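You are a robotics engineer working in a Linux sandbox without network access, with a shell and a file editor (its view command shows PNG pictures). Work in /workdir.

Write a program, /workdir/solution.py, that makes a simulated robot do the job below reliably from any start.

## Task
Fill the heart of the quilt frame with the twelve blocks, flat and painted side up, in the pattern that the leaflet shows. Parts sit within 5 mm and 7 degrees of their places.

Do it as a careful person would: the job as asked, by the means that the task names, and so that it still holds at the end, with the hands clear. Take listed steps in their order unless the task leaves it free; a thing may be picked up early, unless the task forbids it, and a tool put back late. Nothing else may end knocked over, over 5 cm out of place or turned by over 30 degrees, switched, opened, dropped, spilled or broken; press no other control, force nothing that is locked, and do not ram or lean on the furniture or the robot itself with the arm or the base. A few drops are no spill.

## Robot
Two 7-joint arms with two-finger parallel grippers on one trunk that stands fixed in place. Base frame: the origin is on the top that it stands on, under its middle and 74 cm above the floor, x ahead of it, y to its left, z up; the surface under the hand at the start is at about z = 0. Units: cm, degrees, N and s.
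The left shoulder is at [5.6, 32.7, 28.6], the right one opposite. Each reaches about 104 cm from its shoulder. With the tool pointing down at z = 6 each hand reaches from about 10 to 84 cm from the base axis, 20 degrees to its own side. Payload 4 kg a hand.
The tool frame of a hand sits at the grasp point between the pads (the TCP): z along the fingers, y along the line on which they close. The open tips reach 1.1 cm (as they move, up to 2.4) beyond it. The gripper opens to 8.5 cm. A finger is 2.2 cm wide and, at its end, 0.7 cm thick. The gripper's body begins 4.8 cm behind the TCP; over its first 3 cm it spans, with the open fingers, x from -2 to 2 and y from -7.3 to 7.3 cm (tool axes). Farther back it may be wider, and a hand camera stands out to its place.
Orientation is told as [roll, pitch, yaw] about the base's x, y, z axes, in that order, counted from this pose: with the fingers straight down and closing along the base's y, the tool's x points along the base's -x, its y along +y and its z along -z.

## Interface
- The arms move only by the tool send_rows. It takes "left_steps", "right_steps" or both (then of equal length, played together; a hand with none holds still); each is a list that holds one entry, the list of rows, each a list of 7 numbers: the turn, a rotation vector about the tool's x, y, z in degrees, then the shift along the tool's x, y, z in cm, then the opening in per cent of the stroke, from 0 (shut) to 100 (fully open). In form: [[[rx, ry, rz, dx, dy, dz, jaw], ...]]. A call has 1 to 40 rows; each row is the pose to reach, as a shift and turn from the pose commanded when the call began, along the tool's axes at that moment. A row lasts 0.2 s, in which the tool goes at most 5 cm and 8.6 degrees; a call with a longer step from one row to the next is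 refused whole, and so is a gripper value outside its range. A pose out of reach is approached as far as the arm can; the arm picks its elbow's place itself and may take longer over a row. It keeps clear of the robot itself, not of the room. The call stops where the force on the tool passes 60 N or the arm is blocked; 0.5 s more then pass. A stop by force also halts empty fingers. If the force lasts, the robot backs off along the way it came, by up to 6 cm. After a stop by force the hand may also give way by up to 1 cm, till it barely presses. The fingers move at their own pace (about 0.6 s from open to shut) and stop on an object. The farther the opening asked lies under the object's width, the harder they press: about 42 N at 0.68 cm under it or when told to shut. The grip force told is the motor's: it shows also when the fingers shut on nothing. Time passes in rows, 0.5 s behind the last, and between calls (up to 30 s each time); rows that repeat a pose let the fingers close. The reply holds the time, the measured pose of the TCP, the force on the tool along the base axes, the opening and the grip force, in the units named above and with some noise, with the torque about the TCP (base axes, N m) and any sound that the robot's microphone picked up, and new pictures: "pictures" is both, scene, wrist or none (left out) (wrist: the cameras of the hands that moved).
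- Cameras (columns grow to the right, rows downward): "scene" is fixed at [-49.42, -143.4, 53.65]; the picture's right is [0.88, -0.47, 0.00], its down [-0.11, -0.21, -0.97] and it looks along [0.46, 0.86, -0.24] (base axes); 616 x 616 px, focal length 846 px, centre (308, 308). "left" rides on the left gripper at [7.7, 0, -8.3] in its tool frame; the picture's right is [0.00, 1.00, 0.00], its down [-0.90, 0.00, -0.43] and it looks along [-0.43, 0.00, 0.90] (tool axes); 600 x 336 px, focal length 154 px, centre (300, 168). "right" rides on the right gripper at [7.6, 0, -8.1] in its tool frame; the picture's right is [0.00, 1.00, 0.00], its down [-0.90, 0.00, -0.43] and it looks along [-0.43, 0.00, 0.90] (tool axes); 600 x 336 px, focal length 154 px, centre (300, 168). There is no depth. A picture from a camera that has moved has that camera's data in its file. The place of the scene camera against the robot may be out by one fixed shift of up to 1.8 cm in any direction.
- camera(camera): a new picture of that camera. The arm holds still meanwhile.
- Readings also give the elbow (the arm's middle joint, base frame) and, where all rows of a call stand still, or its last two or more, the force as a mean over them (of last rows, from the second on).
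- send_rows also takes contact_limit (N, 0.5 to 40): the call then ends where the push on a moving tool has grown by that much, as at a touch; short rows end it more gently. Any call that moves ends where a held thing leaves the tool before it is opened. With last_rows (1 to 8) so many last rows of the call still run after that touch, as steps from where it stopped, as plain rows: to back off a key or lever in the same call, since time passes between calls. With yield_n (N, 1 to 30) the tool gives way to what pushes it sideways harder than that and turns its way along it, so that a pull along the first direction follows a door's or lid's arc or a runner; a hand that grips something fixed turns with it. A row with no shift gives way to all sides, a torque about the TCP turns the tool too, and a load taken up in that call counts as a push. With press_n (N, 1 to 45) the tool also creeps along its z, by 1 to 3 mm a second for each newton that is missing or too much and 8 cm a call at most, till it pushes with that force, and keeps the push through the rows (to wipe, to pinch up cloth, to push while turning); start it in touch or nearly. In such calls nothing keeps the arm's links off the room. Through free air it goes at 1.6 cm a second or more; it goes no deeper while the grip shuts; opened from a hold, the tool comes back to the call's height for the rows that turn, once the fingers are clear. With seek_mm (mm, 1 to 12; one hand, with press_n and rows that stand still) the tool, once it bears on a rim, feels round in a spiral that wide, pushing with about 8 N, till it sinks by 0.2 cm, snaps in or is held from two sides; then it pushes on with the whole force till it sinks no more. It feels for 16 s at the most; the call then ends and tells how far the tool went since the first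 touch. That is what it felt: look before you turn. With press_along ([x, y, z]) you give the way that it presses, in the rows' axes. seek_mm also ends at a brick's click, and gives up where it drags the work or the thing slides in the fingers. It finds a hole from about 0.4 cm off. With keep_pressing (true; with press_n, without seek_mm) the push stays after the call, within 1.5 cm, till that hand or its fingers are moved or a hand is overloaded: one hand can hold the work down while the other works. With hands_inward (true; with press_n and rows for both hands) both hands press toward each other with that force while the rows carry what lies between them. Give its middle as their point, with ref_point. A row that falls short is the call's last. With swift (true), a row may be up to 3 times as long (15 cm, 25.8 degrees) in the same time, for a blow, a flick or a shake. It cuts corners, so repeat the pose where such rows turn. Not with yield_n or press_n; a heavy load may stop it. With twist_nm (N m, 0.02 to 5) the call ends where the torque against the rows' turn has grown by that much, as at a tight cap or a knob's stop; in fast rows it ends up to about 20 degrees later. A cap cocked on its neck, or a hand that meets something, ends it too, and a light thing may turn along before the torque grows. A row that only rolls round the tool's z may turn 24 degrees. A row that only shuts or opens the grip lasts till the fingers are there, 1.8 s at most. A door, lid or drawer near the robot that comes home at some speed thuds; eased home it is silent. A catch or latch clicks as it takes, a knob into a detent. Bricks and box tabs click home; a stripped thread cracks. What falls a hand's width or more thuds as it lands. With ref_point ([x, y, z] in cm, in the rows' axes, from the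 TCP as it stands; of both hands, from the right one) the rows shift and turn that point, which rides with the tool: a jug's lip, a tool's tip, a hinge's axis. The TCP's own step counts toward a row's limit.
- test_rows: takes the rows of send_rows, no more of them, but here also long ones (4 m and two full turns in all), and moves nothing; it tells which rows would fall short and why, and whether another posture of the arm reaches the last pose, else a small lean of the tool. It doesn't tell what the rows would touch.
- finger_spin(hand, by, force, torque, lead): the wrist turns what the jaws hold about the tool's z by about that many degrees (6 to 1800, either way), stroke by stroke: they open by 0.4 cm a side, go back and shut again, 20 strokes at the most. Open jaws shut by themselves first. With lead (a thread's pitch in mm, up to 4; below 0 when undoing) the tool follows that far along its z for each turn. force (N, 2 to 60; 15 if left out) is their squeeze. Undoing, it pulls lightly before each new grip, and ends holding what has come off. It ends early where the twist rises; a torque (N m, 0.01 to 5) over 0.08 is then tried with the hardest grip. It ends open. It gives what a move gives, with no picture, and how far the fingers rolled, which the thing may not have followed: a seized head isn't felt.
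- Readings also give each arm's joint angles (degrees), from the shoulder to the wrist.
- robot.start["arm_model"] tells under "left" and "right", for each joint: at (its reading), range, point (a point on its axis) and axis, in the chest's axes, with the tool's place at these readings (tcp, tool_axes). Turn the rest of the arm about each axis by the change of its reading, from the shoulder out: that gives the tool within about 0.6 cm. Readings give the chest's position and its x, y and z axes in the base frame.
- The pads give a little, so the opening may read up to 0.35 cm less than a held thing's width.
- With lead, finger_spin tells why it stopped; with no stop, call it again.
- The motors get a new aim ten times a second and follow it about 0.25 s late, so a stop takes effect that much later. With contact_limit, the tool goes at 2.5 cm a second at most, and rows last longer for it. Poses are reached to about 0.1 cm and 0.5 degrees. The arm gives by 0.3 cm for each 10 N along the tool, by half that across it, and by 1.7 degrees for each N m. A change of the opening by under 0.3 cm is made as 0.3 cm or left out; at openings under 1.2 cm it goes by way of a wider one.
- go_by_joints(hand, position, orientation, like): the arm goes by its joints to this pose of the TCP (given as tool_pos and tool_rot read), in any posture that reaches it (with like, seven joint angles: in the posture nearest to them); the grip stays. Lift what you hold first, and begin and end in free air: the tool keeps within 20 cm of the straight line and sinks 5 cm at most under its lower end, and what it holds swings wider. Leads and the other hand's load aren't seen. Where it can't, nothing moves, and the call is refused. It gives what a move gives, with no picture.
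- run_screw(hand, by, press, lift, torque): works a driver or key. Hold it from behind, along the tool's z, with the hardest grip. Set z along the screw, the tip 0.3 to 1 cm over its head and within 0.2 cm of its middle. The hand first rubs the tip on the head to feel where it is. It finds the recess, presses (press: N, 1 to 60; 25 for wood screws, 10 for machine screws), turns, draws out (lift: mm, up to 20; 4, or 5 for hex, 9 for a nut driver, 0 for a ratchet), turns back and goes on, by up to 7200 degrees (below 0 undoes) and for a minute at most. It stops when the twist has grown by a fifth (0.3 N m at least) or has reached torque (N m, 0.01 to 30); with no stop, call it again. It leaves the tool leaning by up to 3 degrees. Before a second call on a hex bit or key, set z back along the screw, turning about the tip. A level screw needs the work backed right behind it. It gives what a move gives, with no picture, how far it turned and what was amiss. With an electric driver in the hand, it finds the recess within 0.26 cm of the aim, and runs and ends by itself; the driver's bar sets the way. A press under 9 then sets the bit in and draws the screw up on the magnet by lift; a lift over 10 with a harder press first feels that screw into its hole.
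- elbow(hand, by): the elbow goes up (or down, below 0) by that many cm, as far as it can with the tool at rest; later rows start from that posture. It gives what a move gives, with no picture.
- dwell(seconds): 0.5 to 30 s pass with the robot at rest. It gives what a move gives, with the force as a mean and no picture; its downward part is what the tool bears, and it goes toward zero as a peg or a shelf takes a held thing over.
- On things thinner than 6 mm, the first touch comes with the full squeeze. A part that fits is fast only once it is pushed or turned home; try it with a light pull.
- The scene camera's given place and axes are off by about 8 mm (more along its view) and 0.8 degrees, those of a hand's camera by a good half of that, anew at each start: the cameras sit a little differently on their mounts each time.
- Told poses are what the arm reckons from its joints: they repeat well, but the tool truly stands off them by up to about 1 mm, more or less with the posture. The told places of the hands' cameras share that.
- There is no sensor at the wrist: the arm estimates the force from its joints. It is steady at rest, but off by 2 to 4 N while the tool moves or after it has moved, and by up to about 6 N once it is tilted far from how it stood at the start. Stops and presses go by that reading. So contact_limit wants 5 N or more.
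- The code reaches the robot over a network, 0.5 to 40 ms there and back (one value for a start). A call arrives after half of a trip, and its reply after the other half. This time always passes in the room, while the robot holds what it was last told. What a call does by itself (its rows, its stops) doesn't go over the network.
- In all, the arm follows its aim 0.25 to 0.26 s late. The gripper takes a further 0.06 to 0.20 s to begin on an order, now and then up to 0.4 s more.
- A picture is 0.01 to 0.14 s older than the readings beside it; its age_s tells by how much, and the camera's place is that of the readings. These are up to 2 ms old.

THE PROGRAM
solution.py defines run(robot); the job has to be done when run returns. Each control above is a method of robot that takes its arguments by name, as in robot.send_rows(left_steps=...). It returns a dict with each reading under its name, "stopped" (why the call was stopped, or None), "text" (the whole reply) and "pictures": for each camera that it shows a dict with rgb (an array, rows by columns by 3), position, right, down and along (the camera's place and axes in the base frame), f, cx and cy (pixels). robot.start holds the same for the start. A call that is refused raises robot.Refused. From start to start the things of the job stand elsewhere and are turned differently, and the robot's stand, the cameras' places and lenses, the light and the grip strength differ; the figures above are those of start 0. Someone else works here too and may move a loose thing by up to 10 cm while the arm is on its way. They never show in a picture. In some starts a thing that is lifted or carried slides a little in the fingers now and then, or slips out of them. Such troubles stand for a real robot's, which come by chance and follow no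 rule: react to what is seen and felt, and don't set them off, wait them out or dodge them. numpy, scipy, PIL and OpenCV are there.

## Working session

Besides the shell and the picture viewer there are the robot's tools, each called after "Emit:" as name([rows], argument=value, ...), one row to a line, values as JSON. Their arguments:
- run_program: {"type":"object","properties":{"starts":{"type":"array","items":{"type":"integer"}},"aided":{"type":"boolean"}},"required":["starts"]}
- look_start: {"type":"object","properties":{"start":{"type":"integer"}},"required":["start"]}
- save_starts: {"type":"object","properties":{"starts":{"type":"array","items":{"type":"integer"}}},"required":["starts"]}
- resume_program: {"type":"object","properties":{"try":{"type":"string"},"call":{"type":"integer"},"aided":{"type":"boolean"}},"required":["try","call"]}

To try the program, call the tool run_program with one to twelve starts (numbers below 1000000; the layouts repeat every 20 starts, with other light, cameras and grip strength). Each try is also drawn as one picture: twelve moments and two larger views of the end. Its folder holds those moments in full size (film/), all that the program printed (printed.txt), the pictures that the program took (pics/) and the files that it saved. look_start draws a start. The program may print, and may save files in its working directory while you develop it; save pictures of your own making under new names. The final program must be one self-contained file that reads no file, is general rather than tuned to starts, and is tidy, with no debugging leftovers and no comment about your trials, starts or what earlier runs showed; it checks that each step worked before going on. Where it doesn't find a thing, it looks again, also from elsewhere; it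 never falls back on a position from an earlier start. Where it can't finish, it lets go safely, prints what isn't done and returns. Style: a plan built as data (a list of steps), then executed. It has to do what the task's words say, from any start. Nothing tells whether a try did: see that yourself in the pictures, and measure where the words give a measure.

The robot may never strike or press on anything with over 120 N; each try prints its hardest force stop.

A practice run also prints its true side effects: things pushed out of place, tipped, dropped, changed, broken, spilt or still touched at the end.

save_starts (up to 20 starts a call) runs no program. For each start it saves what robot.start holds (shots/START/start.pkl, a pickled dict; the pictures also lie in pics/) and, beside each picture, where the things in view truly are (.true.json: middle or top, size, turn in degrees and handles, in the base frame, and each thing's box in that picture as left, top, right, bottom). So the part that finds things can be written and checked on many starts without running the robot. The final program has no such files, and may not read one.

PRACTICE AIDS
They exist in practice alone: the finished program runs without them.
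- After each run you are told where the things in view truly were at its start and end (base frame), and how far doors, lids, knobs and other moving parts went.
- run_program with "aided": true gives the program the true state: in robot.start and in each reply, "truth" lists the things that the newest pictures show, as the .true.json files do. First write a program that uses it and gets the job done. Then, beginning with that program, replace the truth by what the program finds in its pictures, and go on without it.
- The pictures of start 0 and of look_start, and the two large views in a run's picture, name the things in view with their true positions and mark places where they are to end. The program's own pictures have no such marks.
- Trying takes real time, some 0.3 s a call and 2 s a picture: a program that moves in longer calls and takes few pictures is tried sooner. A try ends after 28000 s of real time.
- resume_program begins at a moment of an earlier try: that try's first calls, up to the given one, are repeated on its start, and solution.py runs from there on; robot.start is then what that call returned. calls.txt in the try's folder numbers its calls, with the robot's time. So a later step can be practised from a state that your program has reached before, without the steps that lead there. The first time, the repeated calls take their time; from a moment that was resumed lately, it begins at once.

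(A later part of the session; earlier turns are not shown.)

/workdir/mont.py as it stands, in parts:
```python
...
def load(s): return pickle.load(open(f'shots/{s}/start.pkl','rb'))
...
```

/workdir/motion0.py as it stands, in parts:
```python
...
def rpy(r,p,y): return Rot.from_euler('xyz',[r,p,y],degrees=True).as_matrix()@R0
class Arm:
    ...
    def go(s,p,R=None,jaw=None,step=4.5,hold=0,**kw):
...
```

View /workdir/tmp/a.png

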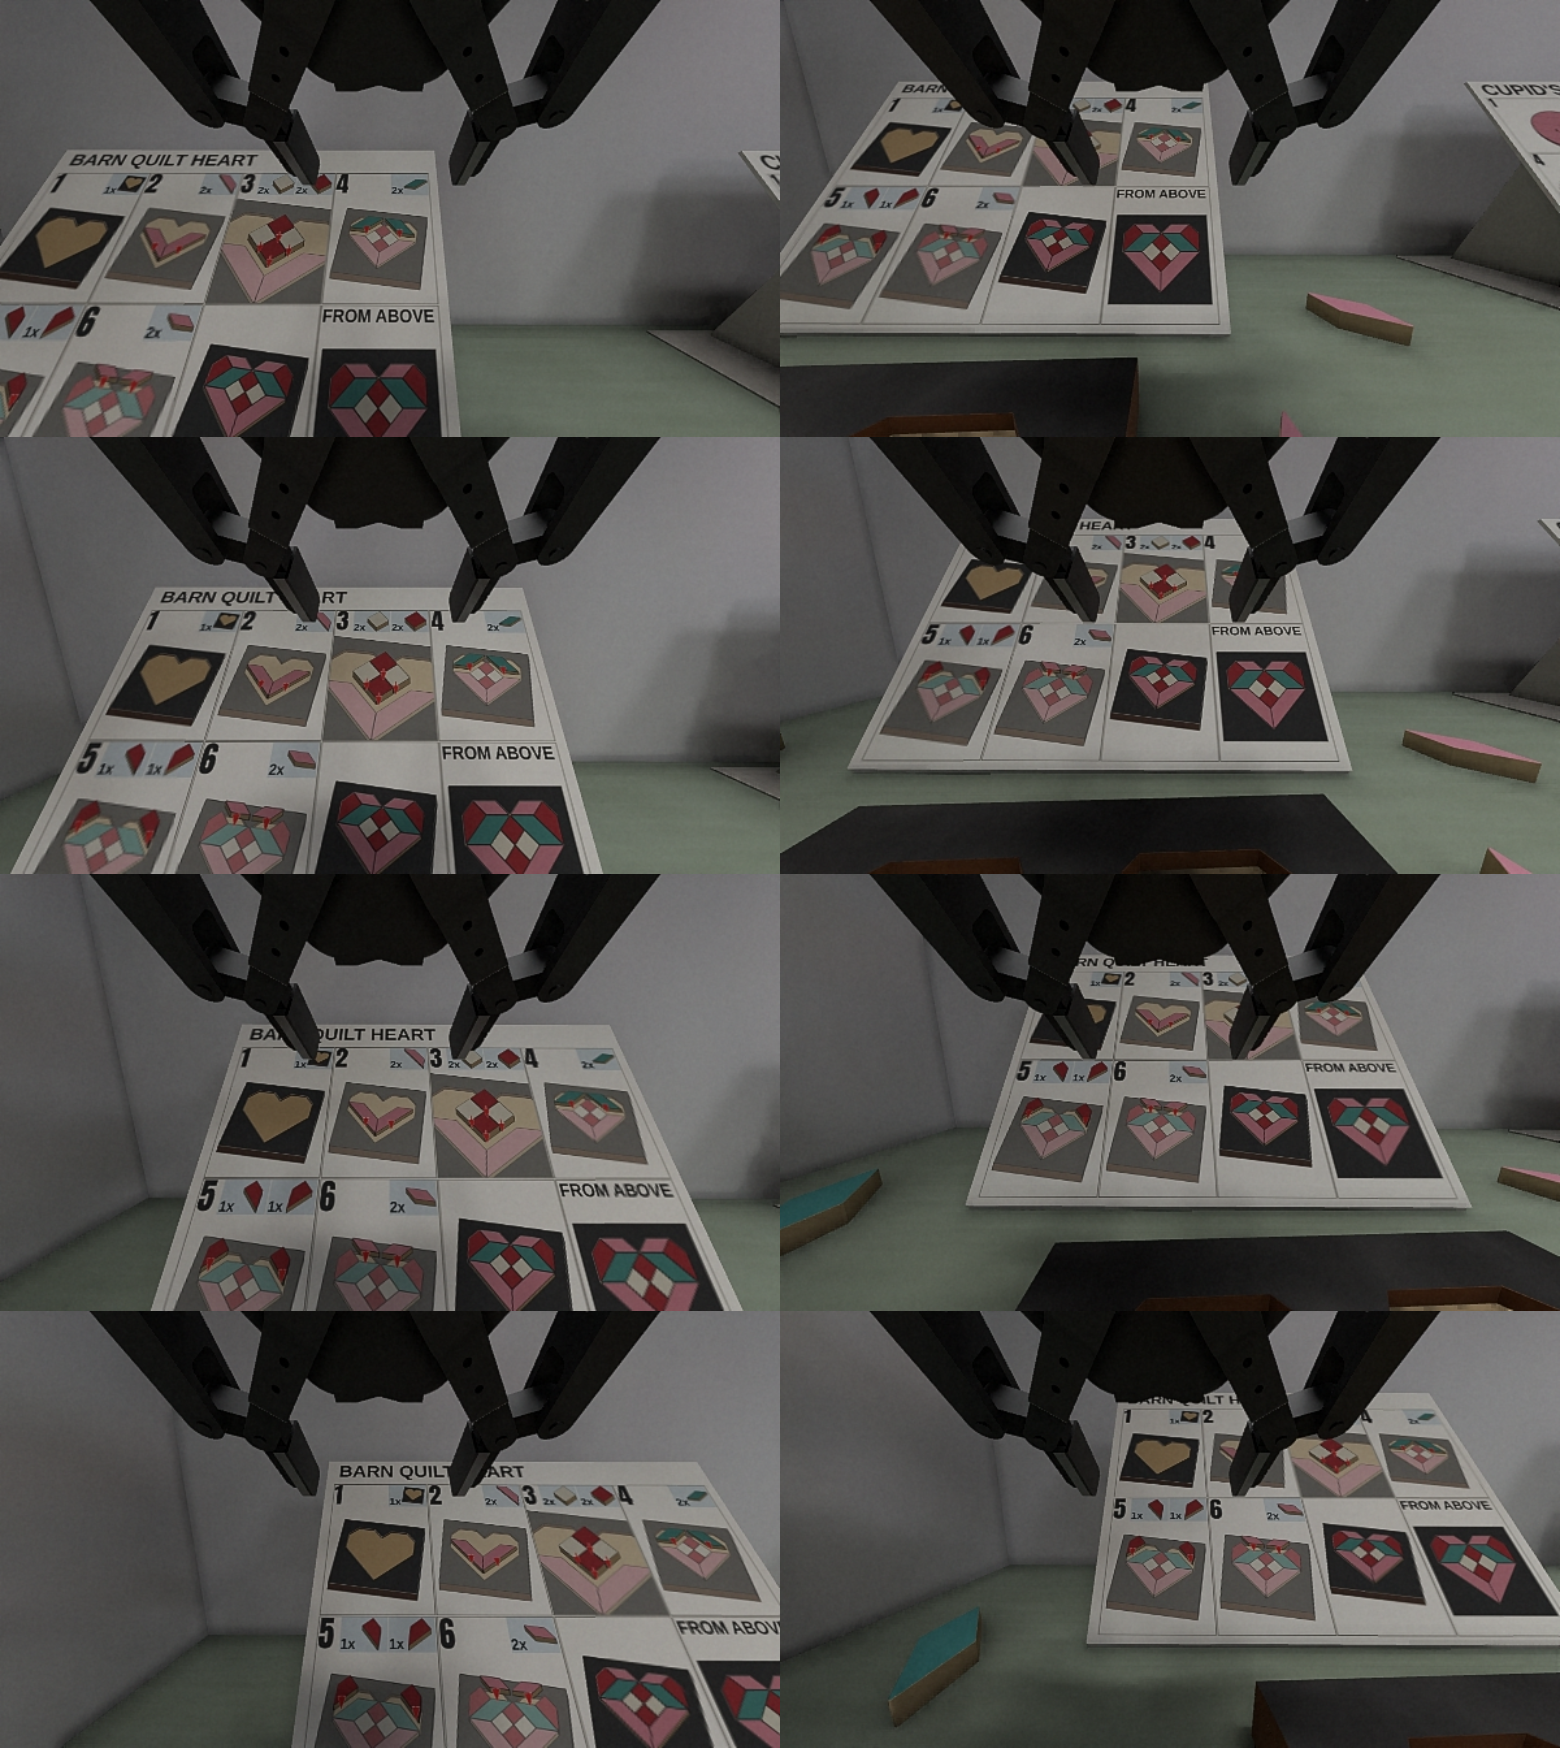

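View /workdir/tmp/b.png

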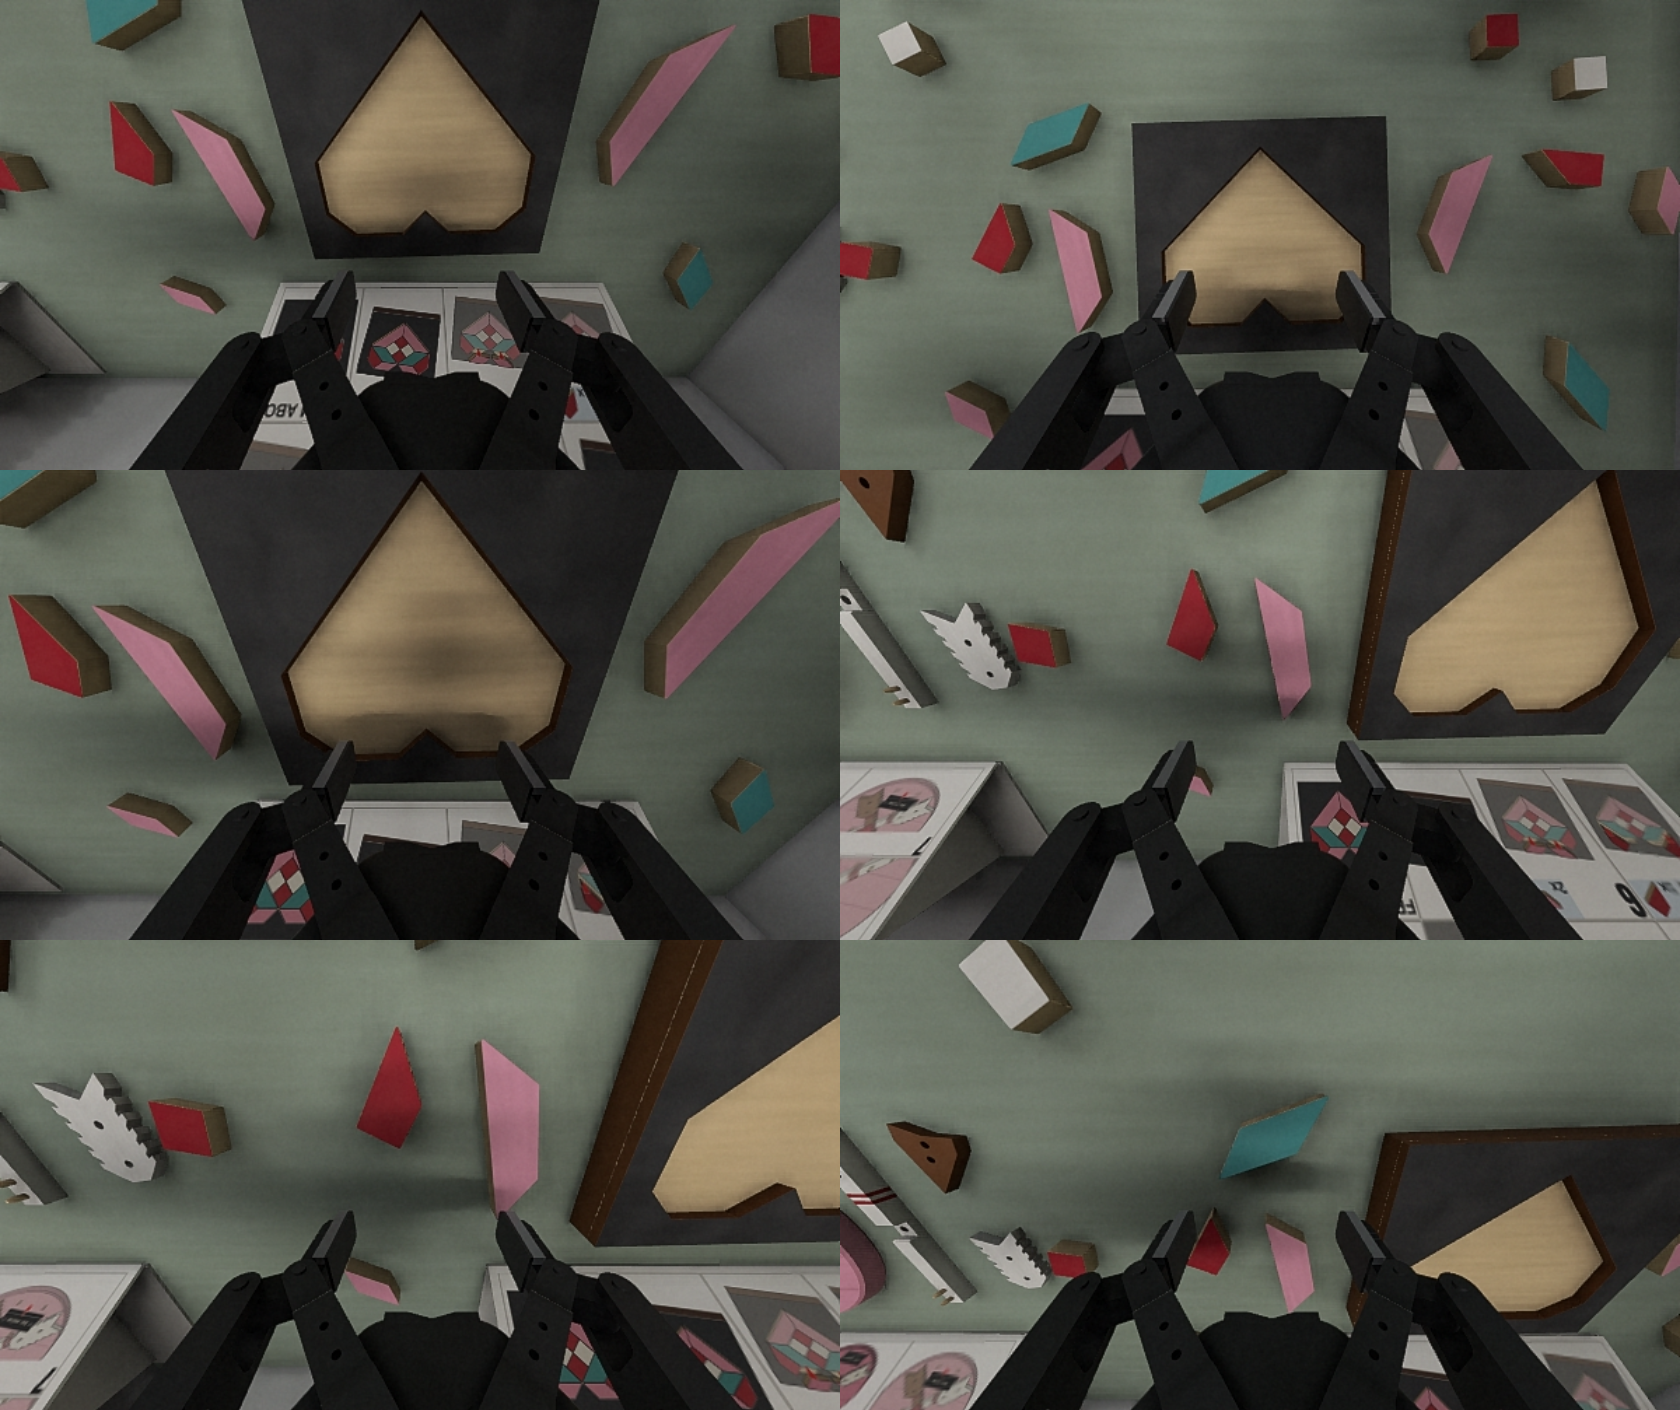

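```bash
cd /workdir; cat > tmp/r1.py <<'E'
import cv2,numpy as np,pickle
log=pickle.load(open('runs/002_start0/log.pkl','rb'))
def proj(p,X):
    d=X-p['position']; z=d@p['along']
    return np.stack([p['cx']+p['f']*(d@p['right'])/z,p['cy']+p['f']*(d@p['down'])/z],-1)
def rect(p,o,u,v,w,h,s):
    a,b=np.meshgrid(np.arange(int(w*s))/s,np.arange(int(h*s))/s)
    X=np.array(o)+a[...,None]*np.array(u)+b[...,None]*np.array(v)
    m=proj(p,X).astype(np.float32)-0.5
    return cv2.remap(p['rgb'],m[...,0],m[...,1],cv2.INTER_CUBIC)[:,:,::-1]
P=[r['pictures']['right'] for r in log]
v=np.array([-np.sin(np.radians(28)),0,-np.cos(np.radians(28))])
o=np.array([53.6,27,0.3])-v*31
ims=[rect(P[i],o,[0,-1,0],v,43,32,20) for i in (2,4,1,3)]
cv2.imwrite('tmp/a.png',cv2.convertScaleAbs(np.vstack([np.hstack(ims[:2]),np.hstack(ims[2:])]),alpha=1.5))
ims=[rect(P[i],[50,16,3.5],[0,-1,0],[-1,0,0],26,26,30) for i in (8,9,10,11)]
cv2.imwrite('tmp/b.png',cv2.convertScaleAbs(np.vstack([np.hstack(ims[:2]),np.hstack(ims[2:])]),alpha=1.3))
E
python3 tmp/r1.py
```

```text
(no output)
```

View /workdir/tmp/a.png

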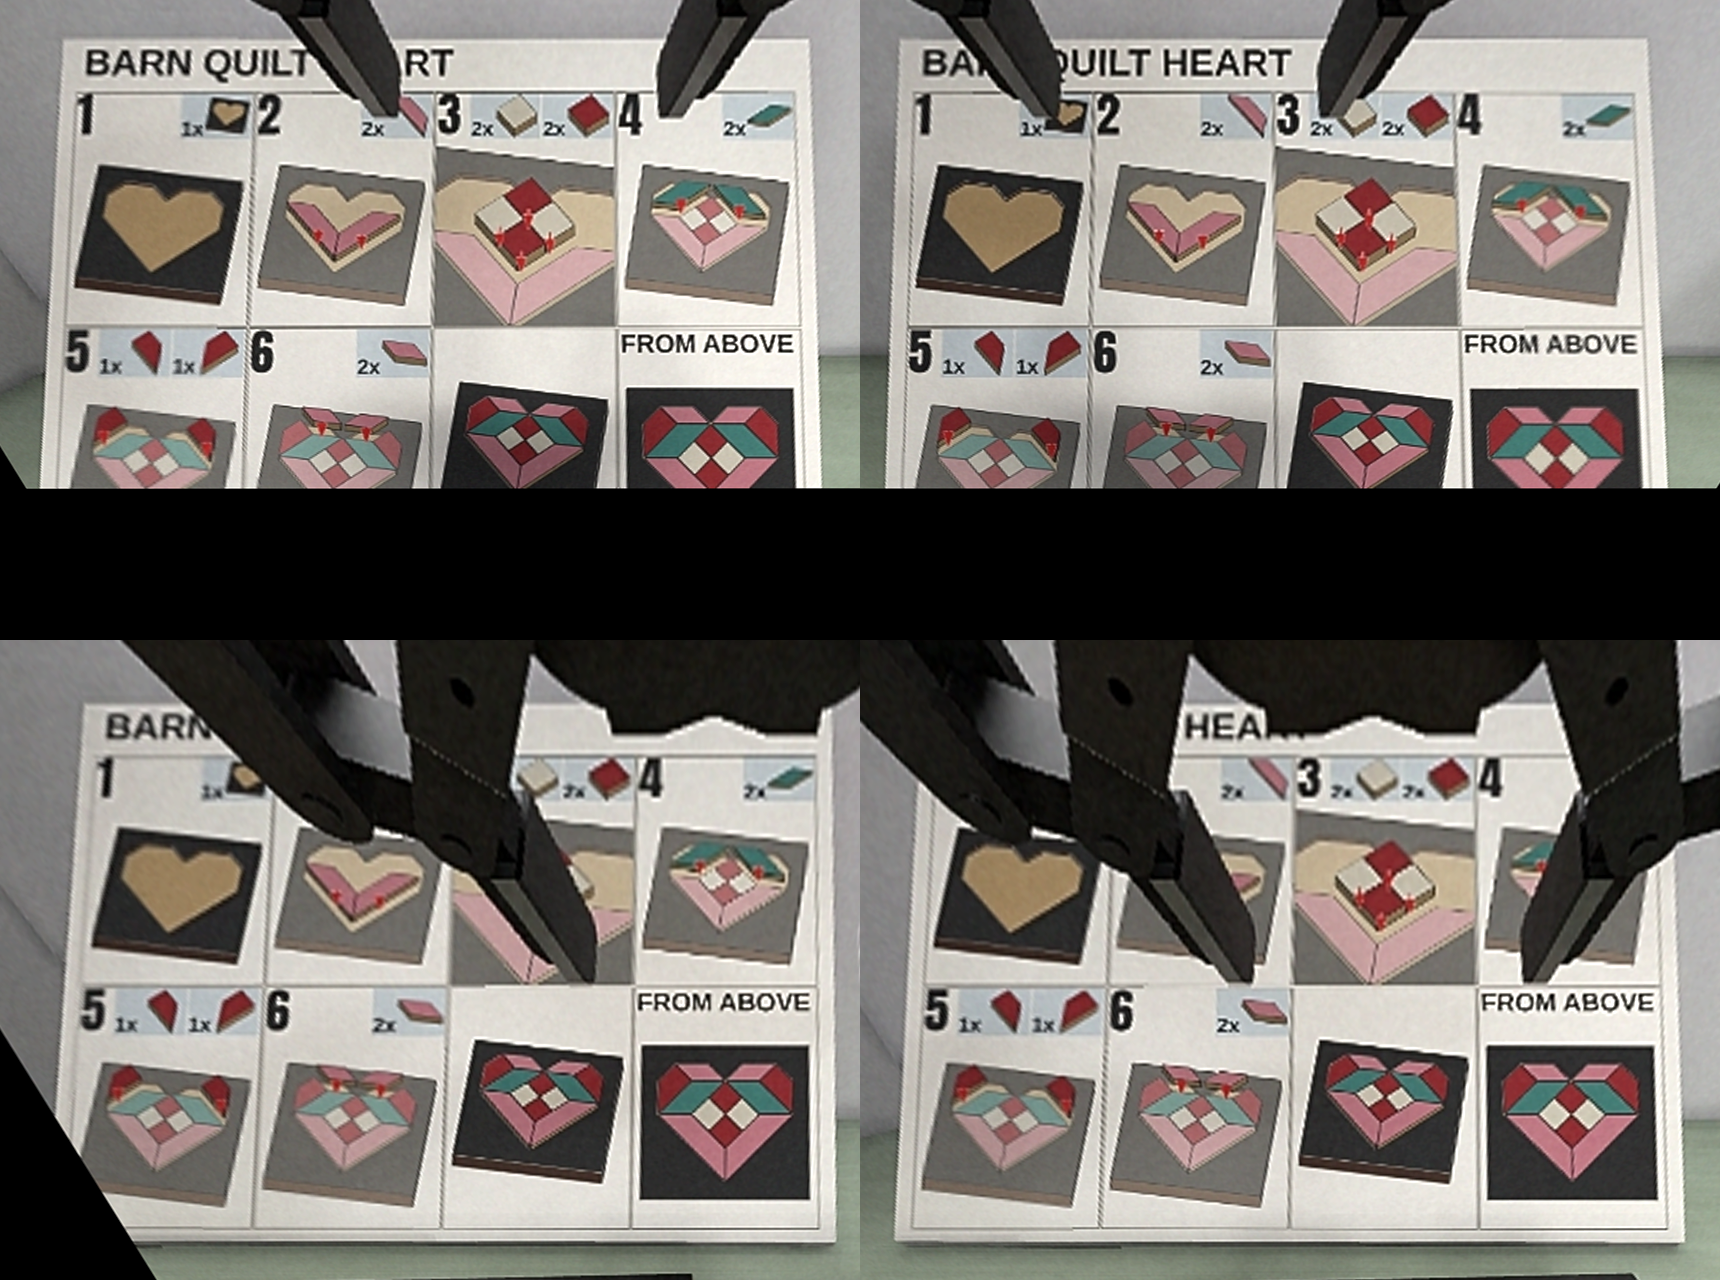

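View /workdir/tmp/b.png

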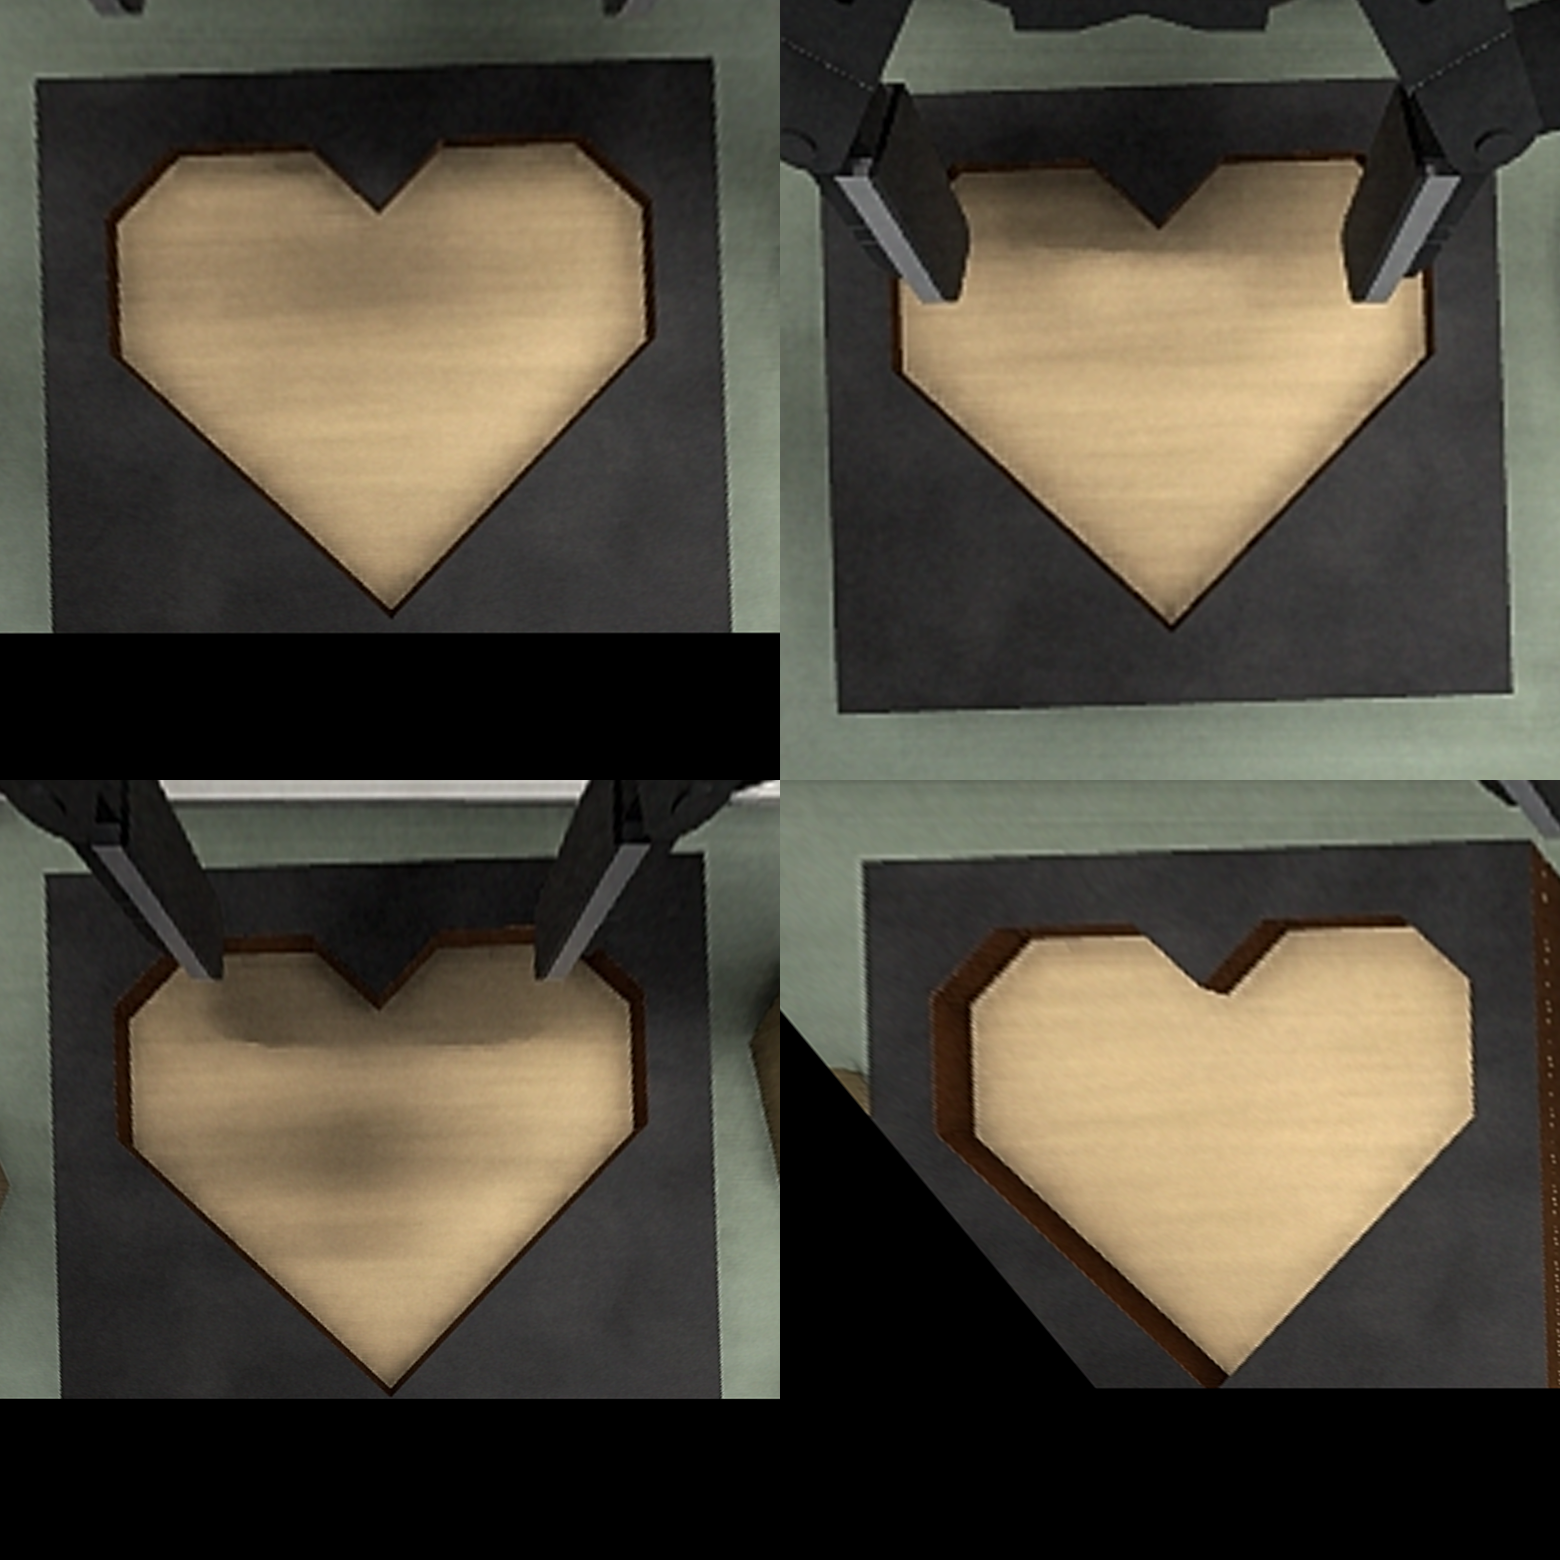

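```bash
cd /workdir; cat motion0.py > solution.py; cat >> solution.py <<'E'
def run(robot):
    log=[]
    A=Arm(robot,'right')
    A.go([42,-5,26])
    c=np.array([36.8,2.9,0])
    for yaw,pi,z,off in ((0,0,16,5),(0,25,14,2),(0,-20,16,10),(-60,0,12,4),(-120,0,16,4),(-180,0,12,4),(-180,20,12,2),(-90,0,22,4),(0,0,10,4),(60,0,12,4),(110,0,15,4),(0,0,14,4)):
        R=Rot.from_euler('z',yaw,degrees=True).as_matrix()
        r=A.go(c+R@[off,0,0]+[0,0,z],rpy(0,pi,yaw),pictures='wrist',hold=1); log.append(r)
    def touch(x,y,z,jaw):
        A.go([x,y,z+3],rpy(0,0,0),jaw=jaw,hold=3)
        r=A.go([x,y,z],hold=2,pictures='wrist'); log.append(r)
        r=A.go([x,y,z-1.9],step=0.05,contact_limit=5)
        print(r['text'].split('\n')[-1])
        r=robot.dwell(seconds=0.5); print('  dwell',r['right_tool_pos'],r['right_wrist_force'])
        for i in range(4):
            A.go(A.p+[0,0,0.07],hold=2)
        A.go([x,y,10])
    touch(36,3,6.0,0)
    touch(28,-5,7.0,0)
    A.go([28,-28,10])
    touch(28,-28,3.4,0)
    touch(28,-28,3.4,39)
    touch(28,-28,3.4,27)
    touch(28,-28,3.0,65)
    pickle.dump(log,open('log.pkl','wb'))
E
```

```text
(no output)
```

Emit:
run_program(starts=[0])

```text
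start 0: the program ran to its end; ended at 121 s after 68 calls; force stops 0; side effects: none; picture: runs/003_start0/film.png
truly, at the start (base frame, cm): quilt frame middle [36.8, 2.9, 1.8], turned -88.0 degrees; pink long wedge block middle [40.2, -15.9, 0.9], turned 13.0 degrees; pink long wedge block middle [34.0, 22.7, 0.9], turned 159.0 degrees; teal wide slant block middle [52.4, 36.6, 0.9], turned 41.0 degrees; teal wide slant block middle [26.5, -18.8, 0.9], turned -70.0 degrees; red short wedge block middle [37.1, -23.8, 0.9], turned -27.0 degrees; red short wedge block middle [29.7, 34.6, 0.9], turned -95.0 degrees; pink slim slant block middle [55.4, -27.1, 0.9], turned -117.0 degrees; pink slim slant block middle [33.0, 45.0, 0.9], turned 167.0 degrees; red square block middle [15.7, 27.3, 0.9], turned 93.0 degrees; white square block middle [17.5, -33.8, 0.9], turned -64.0 degrees; white square block middle [20.0, 36.5, 0.9], turned -176.0 degrees; red square block middle [39.5, -38.6, 0.9], turned 79.0 degrees; leaflet middle [63.2, 5.5, 13.3], turned -90.0 degrees
truly, at the end (base frame, cm): quilt frame middle [36.8, 2.9, 1.8], turned -88.0 degrees; pink long wedge block middle [40.2, -15.9, 0.9], turned 13.0 degrees; pink long wedge block middle [34.0, 22.7, 0.9], turned 159.0 degrees; teal wide slant block middle [52.4, 36.6, 0.9], turned 41.0 degrees; teal wide slant block middle [26.5, -18.8, 0.9], turned -70.0 degrees; red short wedge block middle [37.1, -23.8, 0.9], turned -27.0 degrees; red short wedge block middle [29.7, 34.6, 0.9], turned -95.0 degrees; pink slim slant block middle [55.4, -27.1, 0.9], turned -117.0 degrees; pink slim slant block middle [33.0, 45.0, 0.9], turned 167.0 degrees; red square block middle [15.7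, 27.3, 0.9], turned 93.0 degrees; white square block middle [17.5, -33.8, 0.9], turned -64.0 degrees; white square block middle [20.0, 36.5, 0.9], turned -176.0 degrees; red square block middle [39.5, -38.6, 0.9], turned 79.0 degrees; brown arrow head middle [28.9, -46.3, 0.5], turned -15.0 degrees; white arrow feather middle [40.0, -45.1, 0.5], turned 8.0 degrees; white arrow shaft middle [35.8, -54.0, 1.2], turned 0.0 degrees
 -27.94, 3.42] [0.1, 0.1, -0.1] [-0.9, -0.6, 0.9] 2.28 0.0 [-35.1, 69.0, -85.8, 145.1, 80.8, 70.4, 72.3] None t 94.7
right [ 28.  -28.    1.5] -> [28.12, -27.98, 2.8] [0.1, 0.2, -0.2] [-1.8, -0.3, -0.9] 2.28 0.1 [-34.8, 71.3, -85.8, 145.2, 82.3, 72.2, 71.4] None t 98.1
chest axes: [[1.0, 0.0, 0.0], [0.0, 1.0, 0.0], [0.0, 0.0, 1.0]]
  dwell [28.14, -27.99, 2.81] [-1.8, -0.3, -0.9]
right [ 28.   -28.     1.57] -> [28.17, -27.98, 2.91] [0.1, 0.1, -0.2] [-1.3, -0.2, -0.6] 2.28 0.0 [-34.9, 71.1, -85.9, 145.1, 82.0, 72.2, 71.5] None t 100.2
right [ 28.   -28.     1.64] -> [28.17, -27.98, 2.91] [0.1, 0.1, -0.2] [-1.3, -0.3, -0.6] 2.28 0.0 [-34.9, 71.1, -85.9, 145.1, 82.0, 72.2, 71.5] None t 101.3
right [ 28.   -28.     1.71] -> [28.15, -28.01, 3.01] [0.1, 0.1, -0.2] [-0.8, -0.5, -0.4] 2.28 0.1 [-35.0, 71.0, -86.1, 145.1, 81.8, 72.2, 71.7] None t 102.4
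right [ 28.   -28.     1.78] -> [28.18, -28.0, 3.09] [0.1, 0.1, -0.2] [-0.8, -0.2, -0.6] 2.28 0.1 [-35.0, 70.8, -86.3, 145.1, 81.5, 72.2, 71.8] None t 103.5
right [ 28. -28.  10.] -> [28.21, -27.91, 11.36] [0.1, 0.3, -0.1] [-1.2, 1.6, -0.6] 2.28 0.0 [-41.8, 61.0, -102.1, 139.1, 61.6, 75.7, 83.1] None t 104.4
right [ 28. -28.   6.] -> [28.15, -27.89, 7.32] [0.0, 0.4, -0.1] [-2.2, 0.7, -1.3] 5.6 0.0 [-38.3, 64.8, -94.0, 142.4, 70.6, 72.5, 77.9] None t 105.8
right [ 28. -28.   3.] -> [28.18, -27.96, 4.31] [0.0, 0.4, -0.1] [-1.5, 0.0, -1.9] 5.6 0.1 [-35.9, 68.3, -87.9, 144.2, 78.2, 71.3, 74.0] None t 106.9
right [ 28.  -28.    1.1] -> [28.18, -27.99, 2.41] [0.0, 0.4, -0.1] [-1.3, 0.0, 0.8] 5.6 0.1 [-34.7, 71.6, -84.7, 145.0, 83.0, 71.8, 71.6] None t 115.0
chest axes: [[1.0, 0.0, 0.0], [0.0, 1.0, 0.0], [0.0, 0.0, 1.0]]
  dwell [28.19, -28.0, 2.42] [-1.3, 0.0, 0.8]
right [ 28.   -28.     1.17] -> [28.19, -27.91, 2.46] [0.0, 0.4, -0.1] [-1.9, 0.5, 0.8] 5.6 0.0 [-34.5, 71.5, -84.7, 144.9, 82.9, 71.8, 71.5] None t 117.1
right [ 28.   -28.     1.24] -> [28.2, -27.87, 2.53] [0.0, 0.4, -0.1] [-2.2, 0.9, 0.1] 5.6 0.0 [-34.6, 71.3, -84.9, 144.9, 82.6, 71.8, 71.6] None t 118.2
right [ 28.   -28.     1.31] -> [28.2, -27.92, 2.66] [0.0, 0.4, -0.1] [-2.0, 0.4, -0.5] 5.6 0.0 [-34.7, 71.6, -85.5, 144.9, 82.3, 72.3, 71.6] None t 119.3
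right [ 28.   -28.     1.38] -> [28.19, -27.92, 2.66] [0.0, 0.4, -0.1] [-2.0, 0.4, -0.5] 5.6 0.1 [-34.7, 71.6, -85.5, 144.9, 82.3, 72.3, 71.6] None t 120.5
right [ 28. -28.  10.] -> [28.16, -27.92, 11.3] [0.1, 0.3, -0.1] [-0.8, 0.6, -0.7] 5.6 0.0 [-41.7, 61.0, -102.0, 139.2, 61.8, 75.5, 83.0] None t 121.4
```

```bash
cd /workdir; grep -v chest runs/003_start0/printed.txt | cut -c1-190 | head -52
```

```text
right [42. -5. 26.] -> [41.98, -5.01, 25.97] [0.0, -0.2, 0.1] [-1.4, 1.0, -1.1] 8.52 0.1 [14.6, 26.3, -35.3, 86.6, 15.8, 71.9, 128.1] None t 1.3
right [41.8  2.9 16. ] -> [41.76, 2.93, 15.98] [-0.1, -0.1, 0.1] [1.0, 0.9, -0.4] 8.52 0.0 [26.2, 38.7, -31.9, 86.0, 22.2, 61.6, 117.0] None t 2.6
right [38.8  2.9 14. ] -> [38.76, 2.89, 13.99] [0.0, 24.9, 0.1] [-0.2, 0.2, 1.3] 8.52 0.0 [20.2, 52.7, -37.3, 71.2, 10.3, 80.4, 127.3] None t 4.1
right [46.8  2.9 16. ] -> [46.83, 2.94, 16.1] [-0.1, -19.9, 0.4] [-2.0, 0.5, -1.4] 8.52 0.1 [36.5, 33.6, -20.3, 95.4, 38.3, 46.6, 102.5] None t 6.0
right [38.8  -0.56 12.  ] -> [38.76, -0.56, 11.97] [0.0, -0.1, -60.1] [-0.4, 0.6, 1.1] 8.52 0.1 [33.9, 34.0, -16.1, 98.8, 12.0, 48.8, 64.6] None t 8.4
right [34.8  -0.56 16.  ] -> [34.81, -0.54, 16.01] [0.0, 0.0, -119.9] [-1.0, 0.0, 0.0] 8.52 0.0 [46.8, 26.4, -2.0, 101.7, 1.1, 52.0, 10.8] None t 10.7
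right [32.8  2.9 12. ] -> [32.84, 2.86, 11.96] [0.2, -0.1, -179.7] [-0.6, 0.2, 1.4] 8.52 0.1 [62.8, 31.7, 14.3, 102.1, -10.1, 47.6, -43.4] None t 13.0
right [34.8  2.9 12. ] -> [34.81, 2.84, 11.96] [-0.1, 19.9, -180.0] [-2.0, -0.1, 1.3] 8.52 0.1 [83.5, 30.7, 29.0, 112.7, 5.4, 29.5, -63.7] None t 14.3
right [36.8 -1.1 22. ] -> [36.78, -1.09, 21.97] [0.0, 0.1, -89.9] [-0.1, 0.7, 0.0] 8.52 0.1 [40.1, 23.3, -8.2, 94.2, 3.6, 62.6, 40.9] None t 17.4
right [40.8  2.9 10. ] -> [40.84, 2.87, 10.01] [0.1, 0.0, 0.0] [-0.2, 1.0, -0.9] 8.52 0.1 [29.1, 41.9, -27.2, 91.6, 22.7, 52.0, 115.6] None t 20.6
right [38.8   6.36 12.  ] -> [38.76, 6.38, 12.05] [-0.2, -0.1, 60.1] [-0.3, -0.8, -0.1] 8.52 0.1 [26.2, 45.7, -42.3, 87.4, 34.0, 60.2, 162.9] None t 22.9
right [35.43  6.66 15.  ] -> [35.65, 6.55, 14.76] [0.2, 0.1, 106.7] [-0.8, -0.8, 0.3] 8.52 0.0 [21.2, 87.8, -117.3, 88.9, 88.0, 117.4, 175.5] None t 25.4
right [40.8  2.9 14. ] -> [40.75, 2.52, 13.79] [-0.1, 0.2, -3.5] [-1.6, 0.6, -0.7] 8.52 0.2 [8.2, 70.8, -91.7, 88.8, 70.5, 92.0, 78.9] None t 28.9
right [36.  3.  9.] -> [35.94, 2.81, 8.83] [-0.1, 0.1, -3.6] [-0.2, 0.2, 0.5] 0.0 30.7 [10.3, 73.5, -88.7, 98.1, 73.7, 86.5, 68.7] None t 30.4
right [36.  3.  6.] -> [35.94, 2.86, 5.79] [-0.1, 0.1, -3.6] [-1.3, 0.7, 0.2] 0.0 31.3 [10.5, 75.7, -85.9, 99.4, 76.4, 83.8, 67.8] None t 31.5
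right [36.   3.   4.1] -> [35.95, 2.82, 5.03] [-0.2, 0.1, -3.6] [0.1, 1.1, -0.3] 0.0 31.6 [10.6, 76.7, -85.6, 99.6, 77.4, 83.7, 67.5] stopped in row 24 (right hand): the force on the tool ch
stopped in row 24 (right hand): the force on the tool changed by as much as was asked; the commanded pose now lies on the row's line, as far along as the tool got
  dwell [35.95, 2.83, 5.03] [0.4, 1.4, -0.7]
right [35.95  2.82  5.1 ] -> [35.93, 2.84, 5.13] [-0.1, 0.1, -3.6] [0.0, 1.2, -1.1] 0.0 31.1 [10.5, 76.6, -85.6, 99.6, 77.3, 83.7, 67.5] None t 38.9
right [35.95  2.82  5.17] -> [35.93, 2.84, 5.12] [-0.1, 0.1, -3.6] [0.0, 1.3, -1.2] 0.0 31.3 [10.5, 76.6, -85.6, 99.6, 77.3, 83.7, 67.5] None t 40.0
right [35.95  2.82  5.24] -> [35.96, 2.84, 5.2] [-0.1, 0.1, -3.6] [-0.4, 1.1, -1.4] 0.0 31.5 [10.5, 76.5, -85.7, 99.5, 77.2, 83.7, 67.6] None t 41.1
right [35.95  2.82  5.31] -> [35.95, 2.83, 5.3] [-0.1, 0.1, -3.6] [0.1, 1.1, -0.6] 0.0 31.3 [10.5, 76.4, -85.8, 99.5, 77.1, 83.8, 67.6] None t 42.2
right [36.  3. 10.] -> [36.01, 2.98, 10.0] [-0.1, 0.0, -3.6] [-1.6, -0.8, -0.7] 0.0 30.9 [10.4, 72.3, -89.2, 97.2, 72.5, 87.1, 69.4] None t 43.1
right [28. -5. 10.] -> [28.04, -5.08, 9.97] [0.3, -0.1, 0.4] [-1.1, 0.5, 0.9] 0.0 31.1 [4.0, 69.2, -93.6, 119.2, 70.3, 82.8, 57.7] None t 44.9
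right [28. -5.  7.] -> [28.01, -4.99, 6.96] [0.4, -0.1, 0.4] [-1.1, -1.2, 0.1] 0.0 32.3 [4.9, 71.6, -89.8, 120.8, 74.4, 80.3, 56.0] None t 46.0
right [28.  -5.   5.1] -> [28.08, -4.99, 5.9] [0.3, -0.1, 0.4] [-1.7, -1.1, -0.2] 0.0 30.8 [5.1, 73.0, -88.9, 121.2, 76.1, 80.1, 55.4] stopped in row 26 (right hand): the force on the tool c
stopped in row 26 (right hand): the force on the tool changed by as much as was asked; the commanded pose now lies on the row's line, as far along as the tool got
  dwell [28.09, -5.0, 5.9] [-1.7, -1.2, -0.2]
right [28.08 -4.99  5.97] -> [28.07, -4.99, 6.03] [0.4, -0.1, 0.4] [-1.1, -1.8, -0.6] 0.0 31.4 [5.1, 72.8, -89.0, 121.1, 76.0, 80.2, 55.5] None t 53.9
right [28.08 -4.99  6.04] -> [28.06, -5.0, 6.02] [0.4, -0.1, 0.4] [-1.1, -1.8, -0.6] 0.0 31.1 [5.1, 72.9, -89.0, 121.1, 76.0, 80.2, 55.5] None t 55.0
right [28.08 -4.99  6.11] -> [28.08, -5.03, 6.1] [0.4, -0.1, 0.4] [-1.3, -1.1, -0.9] 0.0 30.8 [5.1, 72.7, -89.1, 121.1, 75.8, 80.2, 55.5] None t 56.1
right [28.08 -4.99  6.18] -> [28.08, -5.0, 6.19] [0.4, -0.1, 0.4] [-1.2, -0.5, -0.5] 0.0 30.6 [5.0, 72.6, -89.2, 121.0, 75.7, 80.2, 55.6] None t 57.2
right [28. -5. 10.] -> [28.0, -5.02, 10.05] [0.4, -0.2, 0.4] [-0.9, -0.3, -0.5] 0.0 31.4 [4.0, 68.4, -93.1, 119.2, 69.9, 82.0, 58.0] None t 58.0
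right [ 28. -28.  10.] -> [27.95, -27.91, 10.13] [0.3, -0.1, 0.4] [-0.3, 1.0, 0.1] 0.0 31.2 [-37.0, 72.5, -108.7, 141.1, 64.9, 87.4, 73.9] None t 60.4
right [ 28.  -28.    6.4] -> [27.91, -27.96, 6.45] [-0.1, 0.1, -0.1] [-0.4, -0.4, 0.1] 0.0 31.0 [-35.0, 76.4, -101.8, 143.6, 72.4, 86.0, 70.5] None t 61.7
right [ 28.  -28.    3.4] -> [28.07, -27.92, 3.48] [-0.1, 0.1, -0.1] [-1.1, -0.7, -0.4] 0.0 31.2 [-34.9, 69.4, -86.3, 145.0, 80.6, 71.3, 72.0] None t 63.6
right [ 28.  -28.    1.5] -> [28.18, -27.94, 2.39] [-0.1, 0.1, -0.1] [-1.5, 0.2, -0.4] 0.0 31.3 [-34.3, 72.8, -85.8, 145.3, 83.2, 73.7, 70.5] stopped in row 28 (right hand): the force on the
stopped in row 28 (right hand): the force on the tool changed by as much as was asked; the commanded pose now lies on the row's line, as far along as the tool got
  dwell [28.18, -27.94, 2.39] [-1.4, 0.3, -0.4]
right [ 28.18 -27.94   2.46] -> [28.19, -27.96, 2.49] [-0.1, 0.1, -0.1] [-1.6, 0.5, -0.1] 0.0 31.3 [-34.3, 72.7, -86.0, 145.2, 82.9, 73.7, 70.6] None t 71.8
right [ 28.18 -27.94   2.53] -> [28.19, -27.95, 2.49] [-0.1, 0.1, -0.1] [-1.6, 0.5, -0.1] 0.0 31.3 [-34.3, 72.7, -86.0, 145.2, 82.9, 73.7, 70.6] None t 72.9
right [ 28.18 -27.94   2.6 ] -> [28.21, -27.94, 2.61] [-0.1, 0.1, -0.1] [-1.3, 0.5, 0.0] 0.0 30.2 [-34.4, 72.5, -86.2, 145.2, 82.7, 73.6, 70.8] None t 74.0
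right [ 28.18 -27.94   2.67] -> [28.17, -27.95, 2.71] [-0.1, 0.1, -0.1] [-1.3, 0.6, -0.1] 0.0 31.2 [-34.5, 72.3, -86.4, 145.2, 82.4, 73.6, 70.9] None t 75.1
right [ 28. -28.  10.] -> [28.1, -27.94, 10.0] [-0.4, 0.5, -0.1] [-0.8, 0.1, -1.0] 0.0 31.5 [-40.0, 62.9, -99.9, 140.3, 64.4, 75.7, 80.6] None t 76.2
right [ 28.  -28.    6.4] -> [27.99, -28.03, 6.42] [-0.4, 0.4, -0.1] [-1.7, 0.0, 0.2] 3.28 0.0 [-37.2, 66.4, -92.8, 143.2, 72.7, 73.2, 76.0] None t 78.2
right [ 28.  -28.    3.4] -> [27.96, -28.03, 3.41] [-0.4, 0.5, -0.1] [-1.6, 1.1, -0.5] 3.28 0.0 [-34.8, 70.2, -86.7, 144.9, 80.3, 72.2, 72.0] None t 79.4
right [ 28.  -28.    1.5] -> [28.09, -28.03, 2.35] [-0.3, 0.5, -0.1] [-2.7, 0.0, -0.2] 3.28 0.0 [-34.2, 73.3, -86.1, 145.1, 82.8, 74.4, 70.7] stopped in row 26 (right hand): the force on the
stopped in row 26 (right hand): the force on the tool changed by as much as was asked; the commanded pose now lies on the row's line, as far along as the tool got
  dwell [28.11, -28.02, 2.35] [-2.4, 0.4, -0.6]
right [ 28.09 -28.03   2.42] -> [28.12, -28.02, 2.44] [-0.4, 0.5, -0.1] [-2.8, -0.4, -0.7] 3.28 0.0 [-34.2, 73.2, -86.3, 145.0, 82.6, 74.4, 70.8] None t 87.4
right [ 28.09 -28.03   2.49] -> [28.08, -28.0, 2.48] [-0.4, 0.5, -0.1] [-2.4, -0.3, 0.3] 3.28 0.0 [-34.2, 72.5, -85.8, 145.0, 82.5, 73.6, 70.9] None t 88.7
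right [ 28.09 -28.03   2.56] -> [28.09, -27.98, 2.6] [-0.4, 0.5, -0.1] [-2.2, 0.2, 0.1] 3.28 0.1 [-34.3, 72.3, -86.0, 145.0, 82.3, 73.5, 71.0] None t 89.9
```

```bash
cd /workdir; python3 -c "
import cv2,numpy as np,pickle
log=pickle.load(open('runs/003_start0/log.pkl','rb'))
ims=[r['pictures']['right']['rgb'][:,:,::-1] for r in log]
a=[ims[i] for i in (3,4,5,6,9,12,15,16,17)]
top=np.vstack([np.hstack(a[i:i+3]) for i in range(0,9,3)])
l2=pickle.load(open('runs/002_start0/log.pkl','rb'))
z=cv2.resize(l2[12]['pictures']['right']['rgb'][50:150,230:410,::-1],None,fx=5,fy=5,interpolation=cv2.INTER_NEAREST)
z2=cv2.resize(l2[10]['pictures']['right']['rgb'][110:210,330:510,::-1],None,fx=5,fy=5,interpolation=cv2.INTER_NEAREST)
cv2.imwrite('tmp/a.png',np.vstack([top,np.hstack([z,z2])]))
im=l2[12]['pictures']['right']['rgb']
print(im[120,338:352].T); print(im[120,378:392].T)
im=l2[10]['pictures']['right']['rgb']
print(im[150,394:412].T)
for r in log[:3]:
    p=r['pictures']['right']; print({k:v for k,v in p.items() if k!='rgb'},r['right_tool_pos'])
"
```

```text
[[ 82  77  71  65  64  62  65  69  68  75 173 172 171 170]
 [ 88  82  76  71  67  59  59  59  54  50 132 121 117 115]
 [ 77  71  66  62  56  48  47  46  42  45 137 133 132 132]]
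[[171 168 170 172 175 175 167 103  98  96  96  99 101 101]
 [117 115 116 119 121 124 130  90 101 104 103 104 107 107]
 [130 127 129 132 134 135 135  87  91  90  88  92  94  93]]
[[107 104 100  95  92  95  56  23  29  31  31  29  46  31  30  31  31  30]
 [ 92  89  86  79  78  83  44  10  14  16  17  17  36  25  27  29  30  30]
 [ 69  67  64  60  59  64  29   0   3   5   5   7  30  23  29  31  30  29]]
{'position': array([34.24,  2.9 , 24.15]), 'right': array([-0.001 ,  1.    , -0.0029]), 'down': array([0.9018, 0.0022, 0.4321]), 'along': array([ 0.4322, -0.0022, -0.9018]), 'f': 154.1, 'cx': 300.0, 'cy': 168.0, 'age_s': 0.043} [41.76, 2.93, 15.98]
{'position': array([35.37,  2.87, 24.65]), 'right': array([-0.0015,  1.    , -0.0026]), 'down': array([1.    , 0.0015, 0.0102]), 'along': array([ 0.0102, -0.0026, -1.    ]), 'f': 154.1, 'cx': 300.0, 'cy': 168.0, 'age_s': 0.044} [38.76, 2.89, 13.99]
{'position': array([37.  ,  2.86, 21.21]), 'right': array([-0.0051,  1.    , -0.0043]), 'down': array([0.7015, 0.0067, 0.7127]), 'along': array([ 7.127e-01,  6.000e-04, -7.015e-01]), 'f': 154.1, 'cx': 300.0, 'cy': 168.0, 'age_s': 0.037} [46.83, 2.94, 16.1]
```

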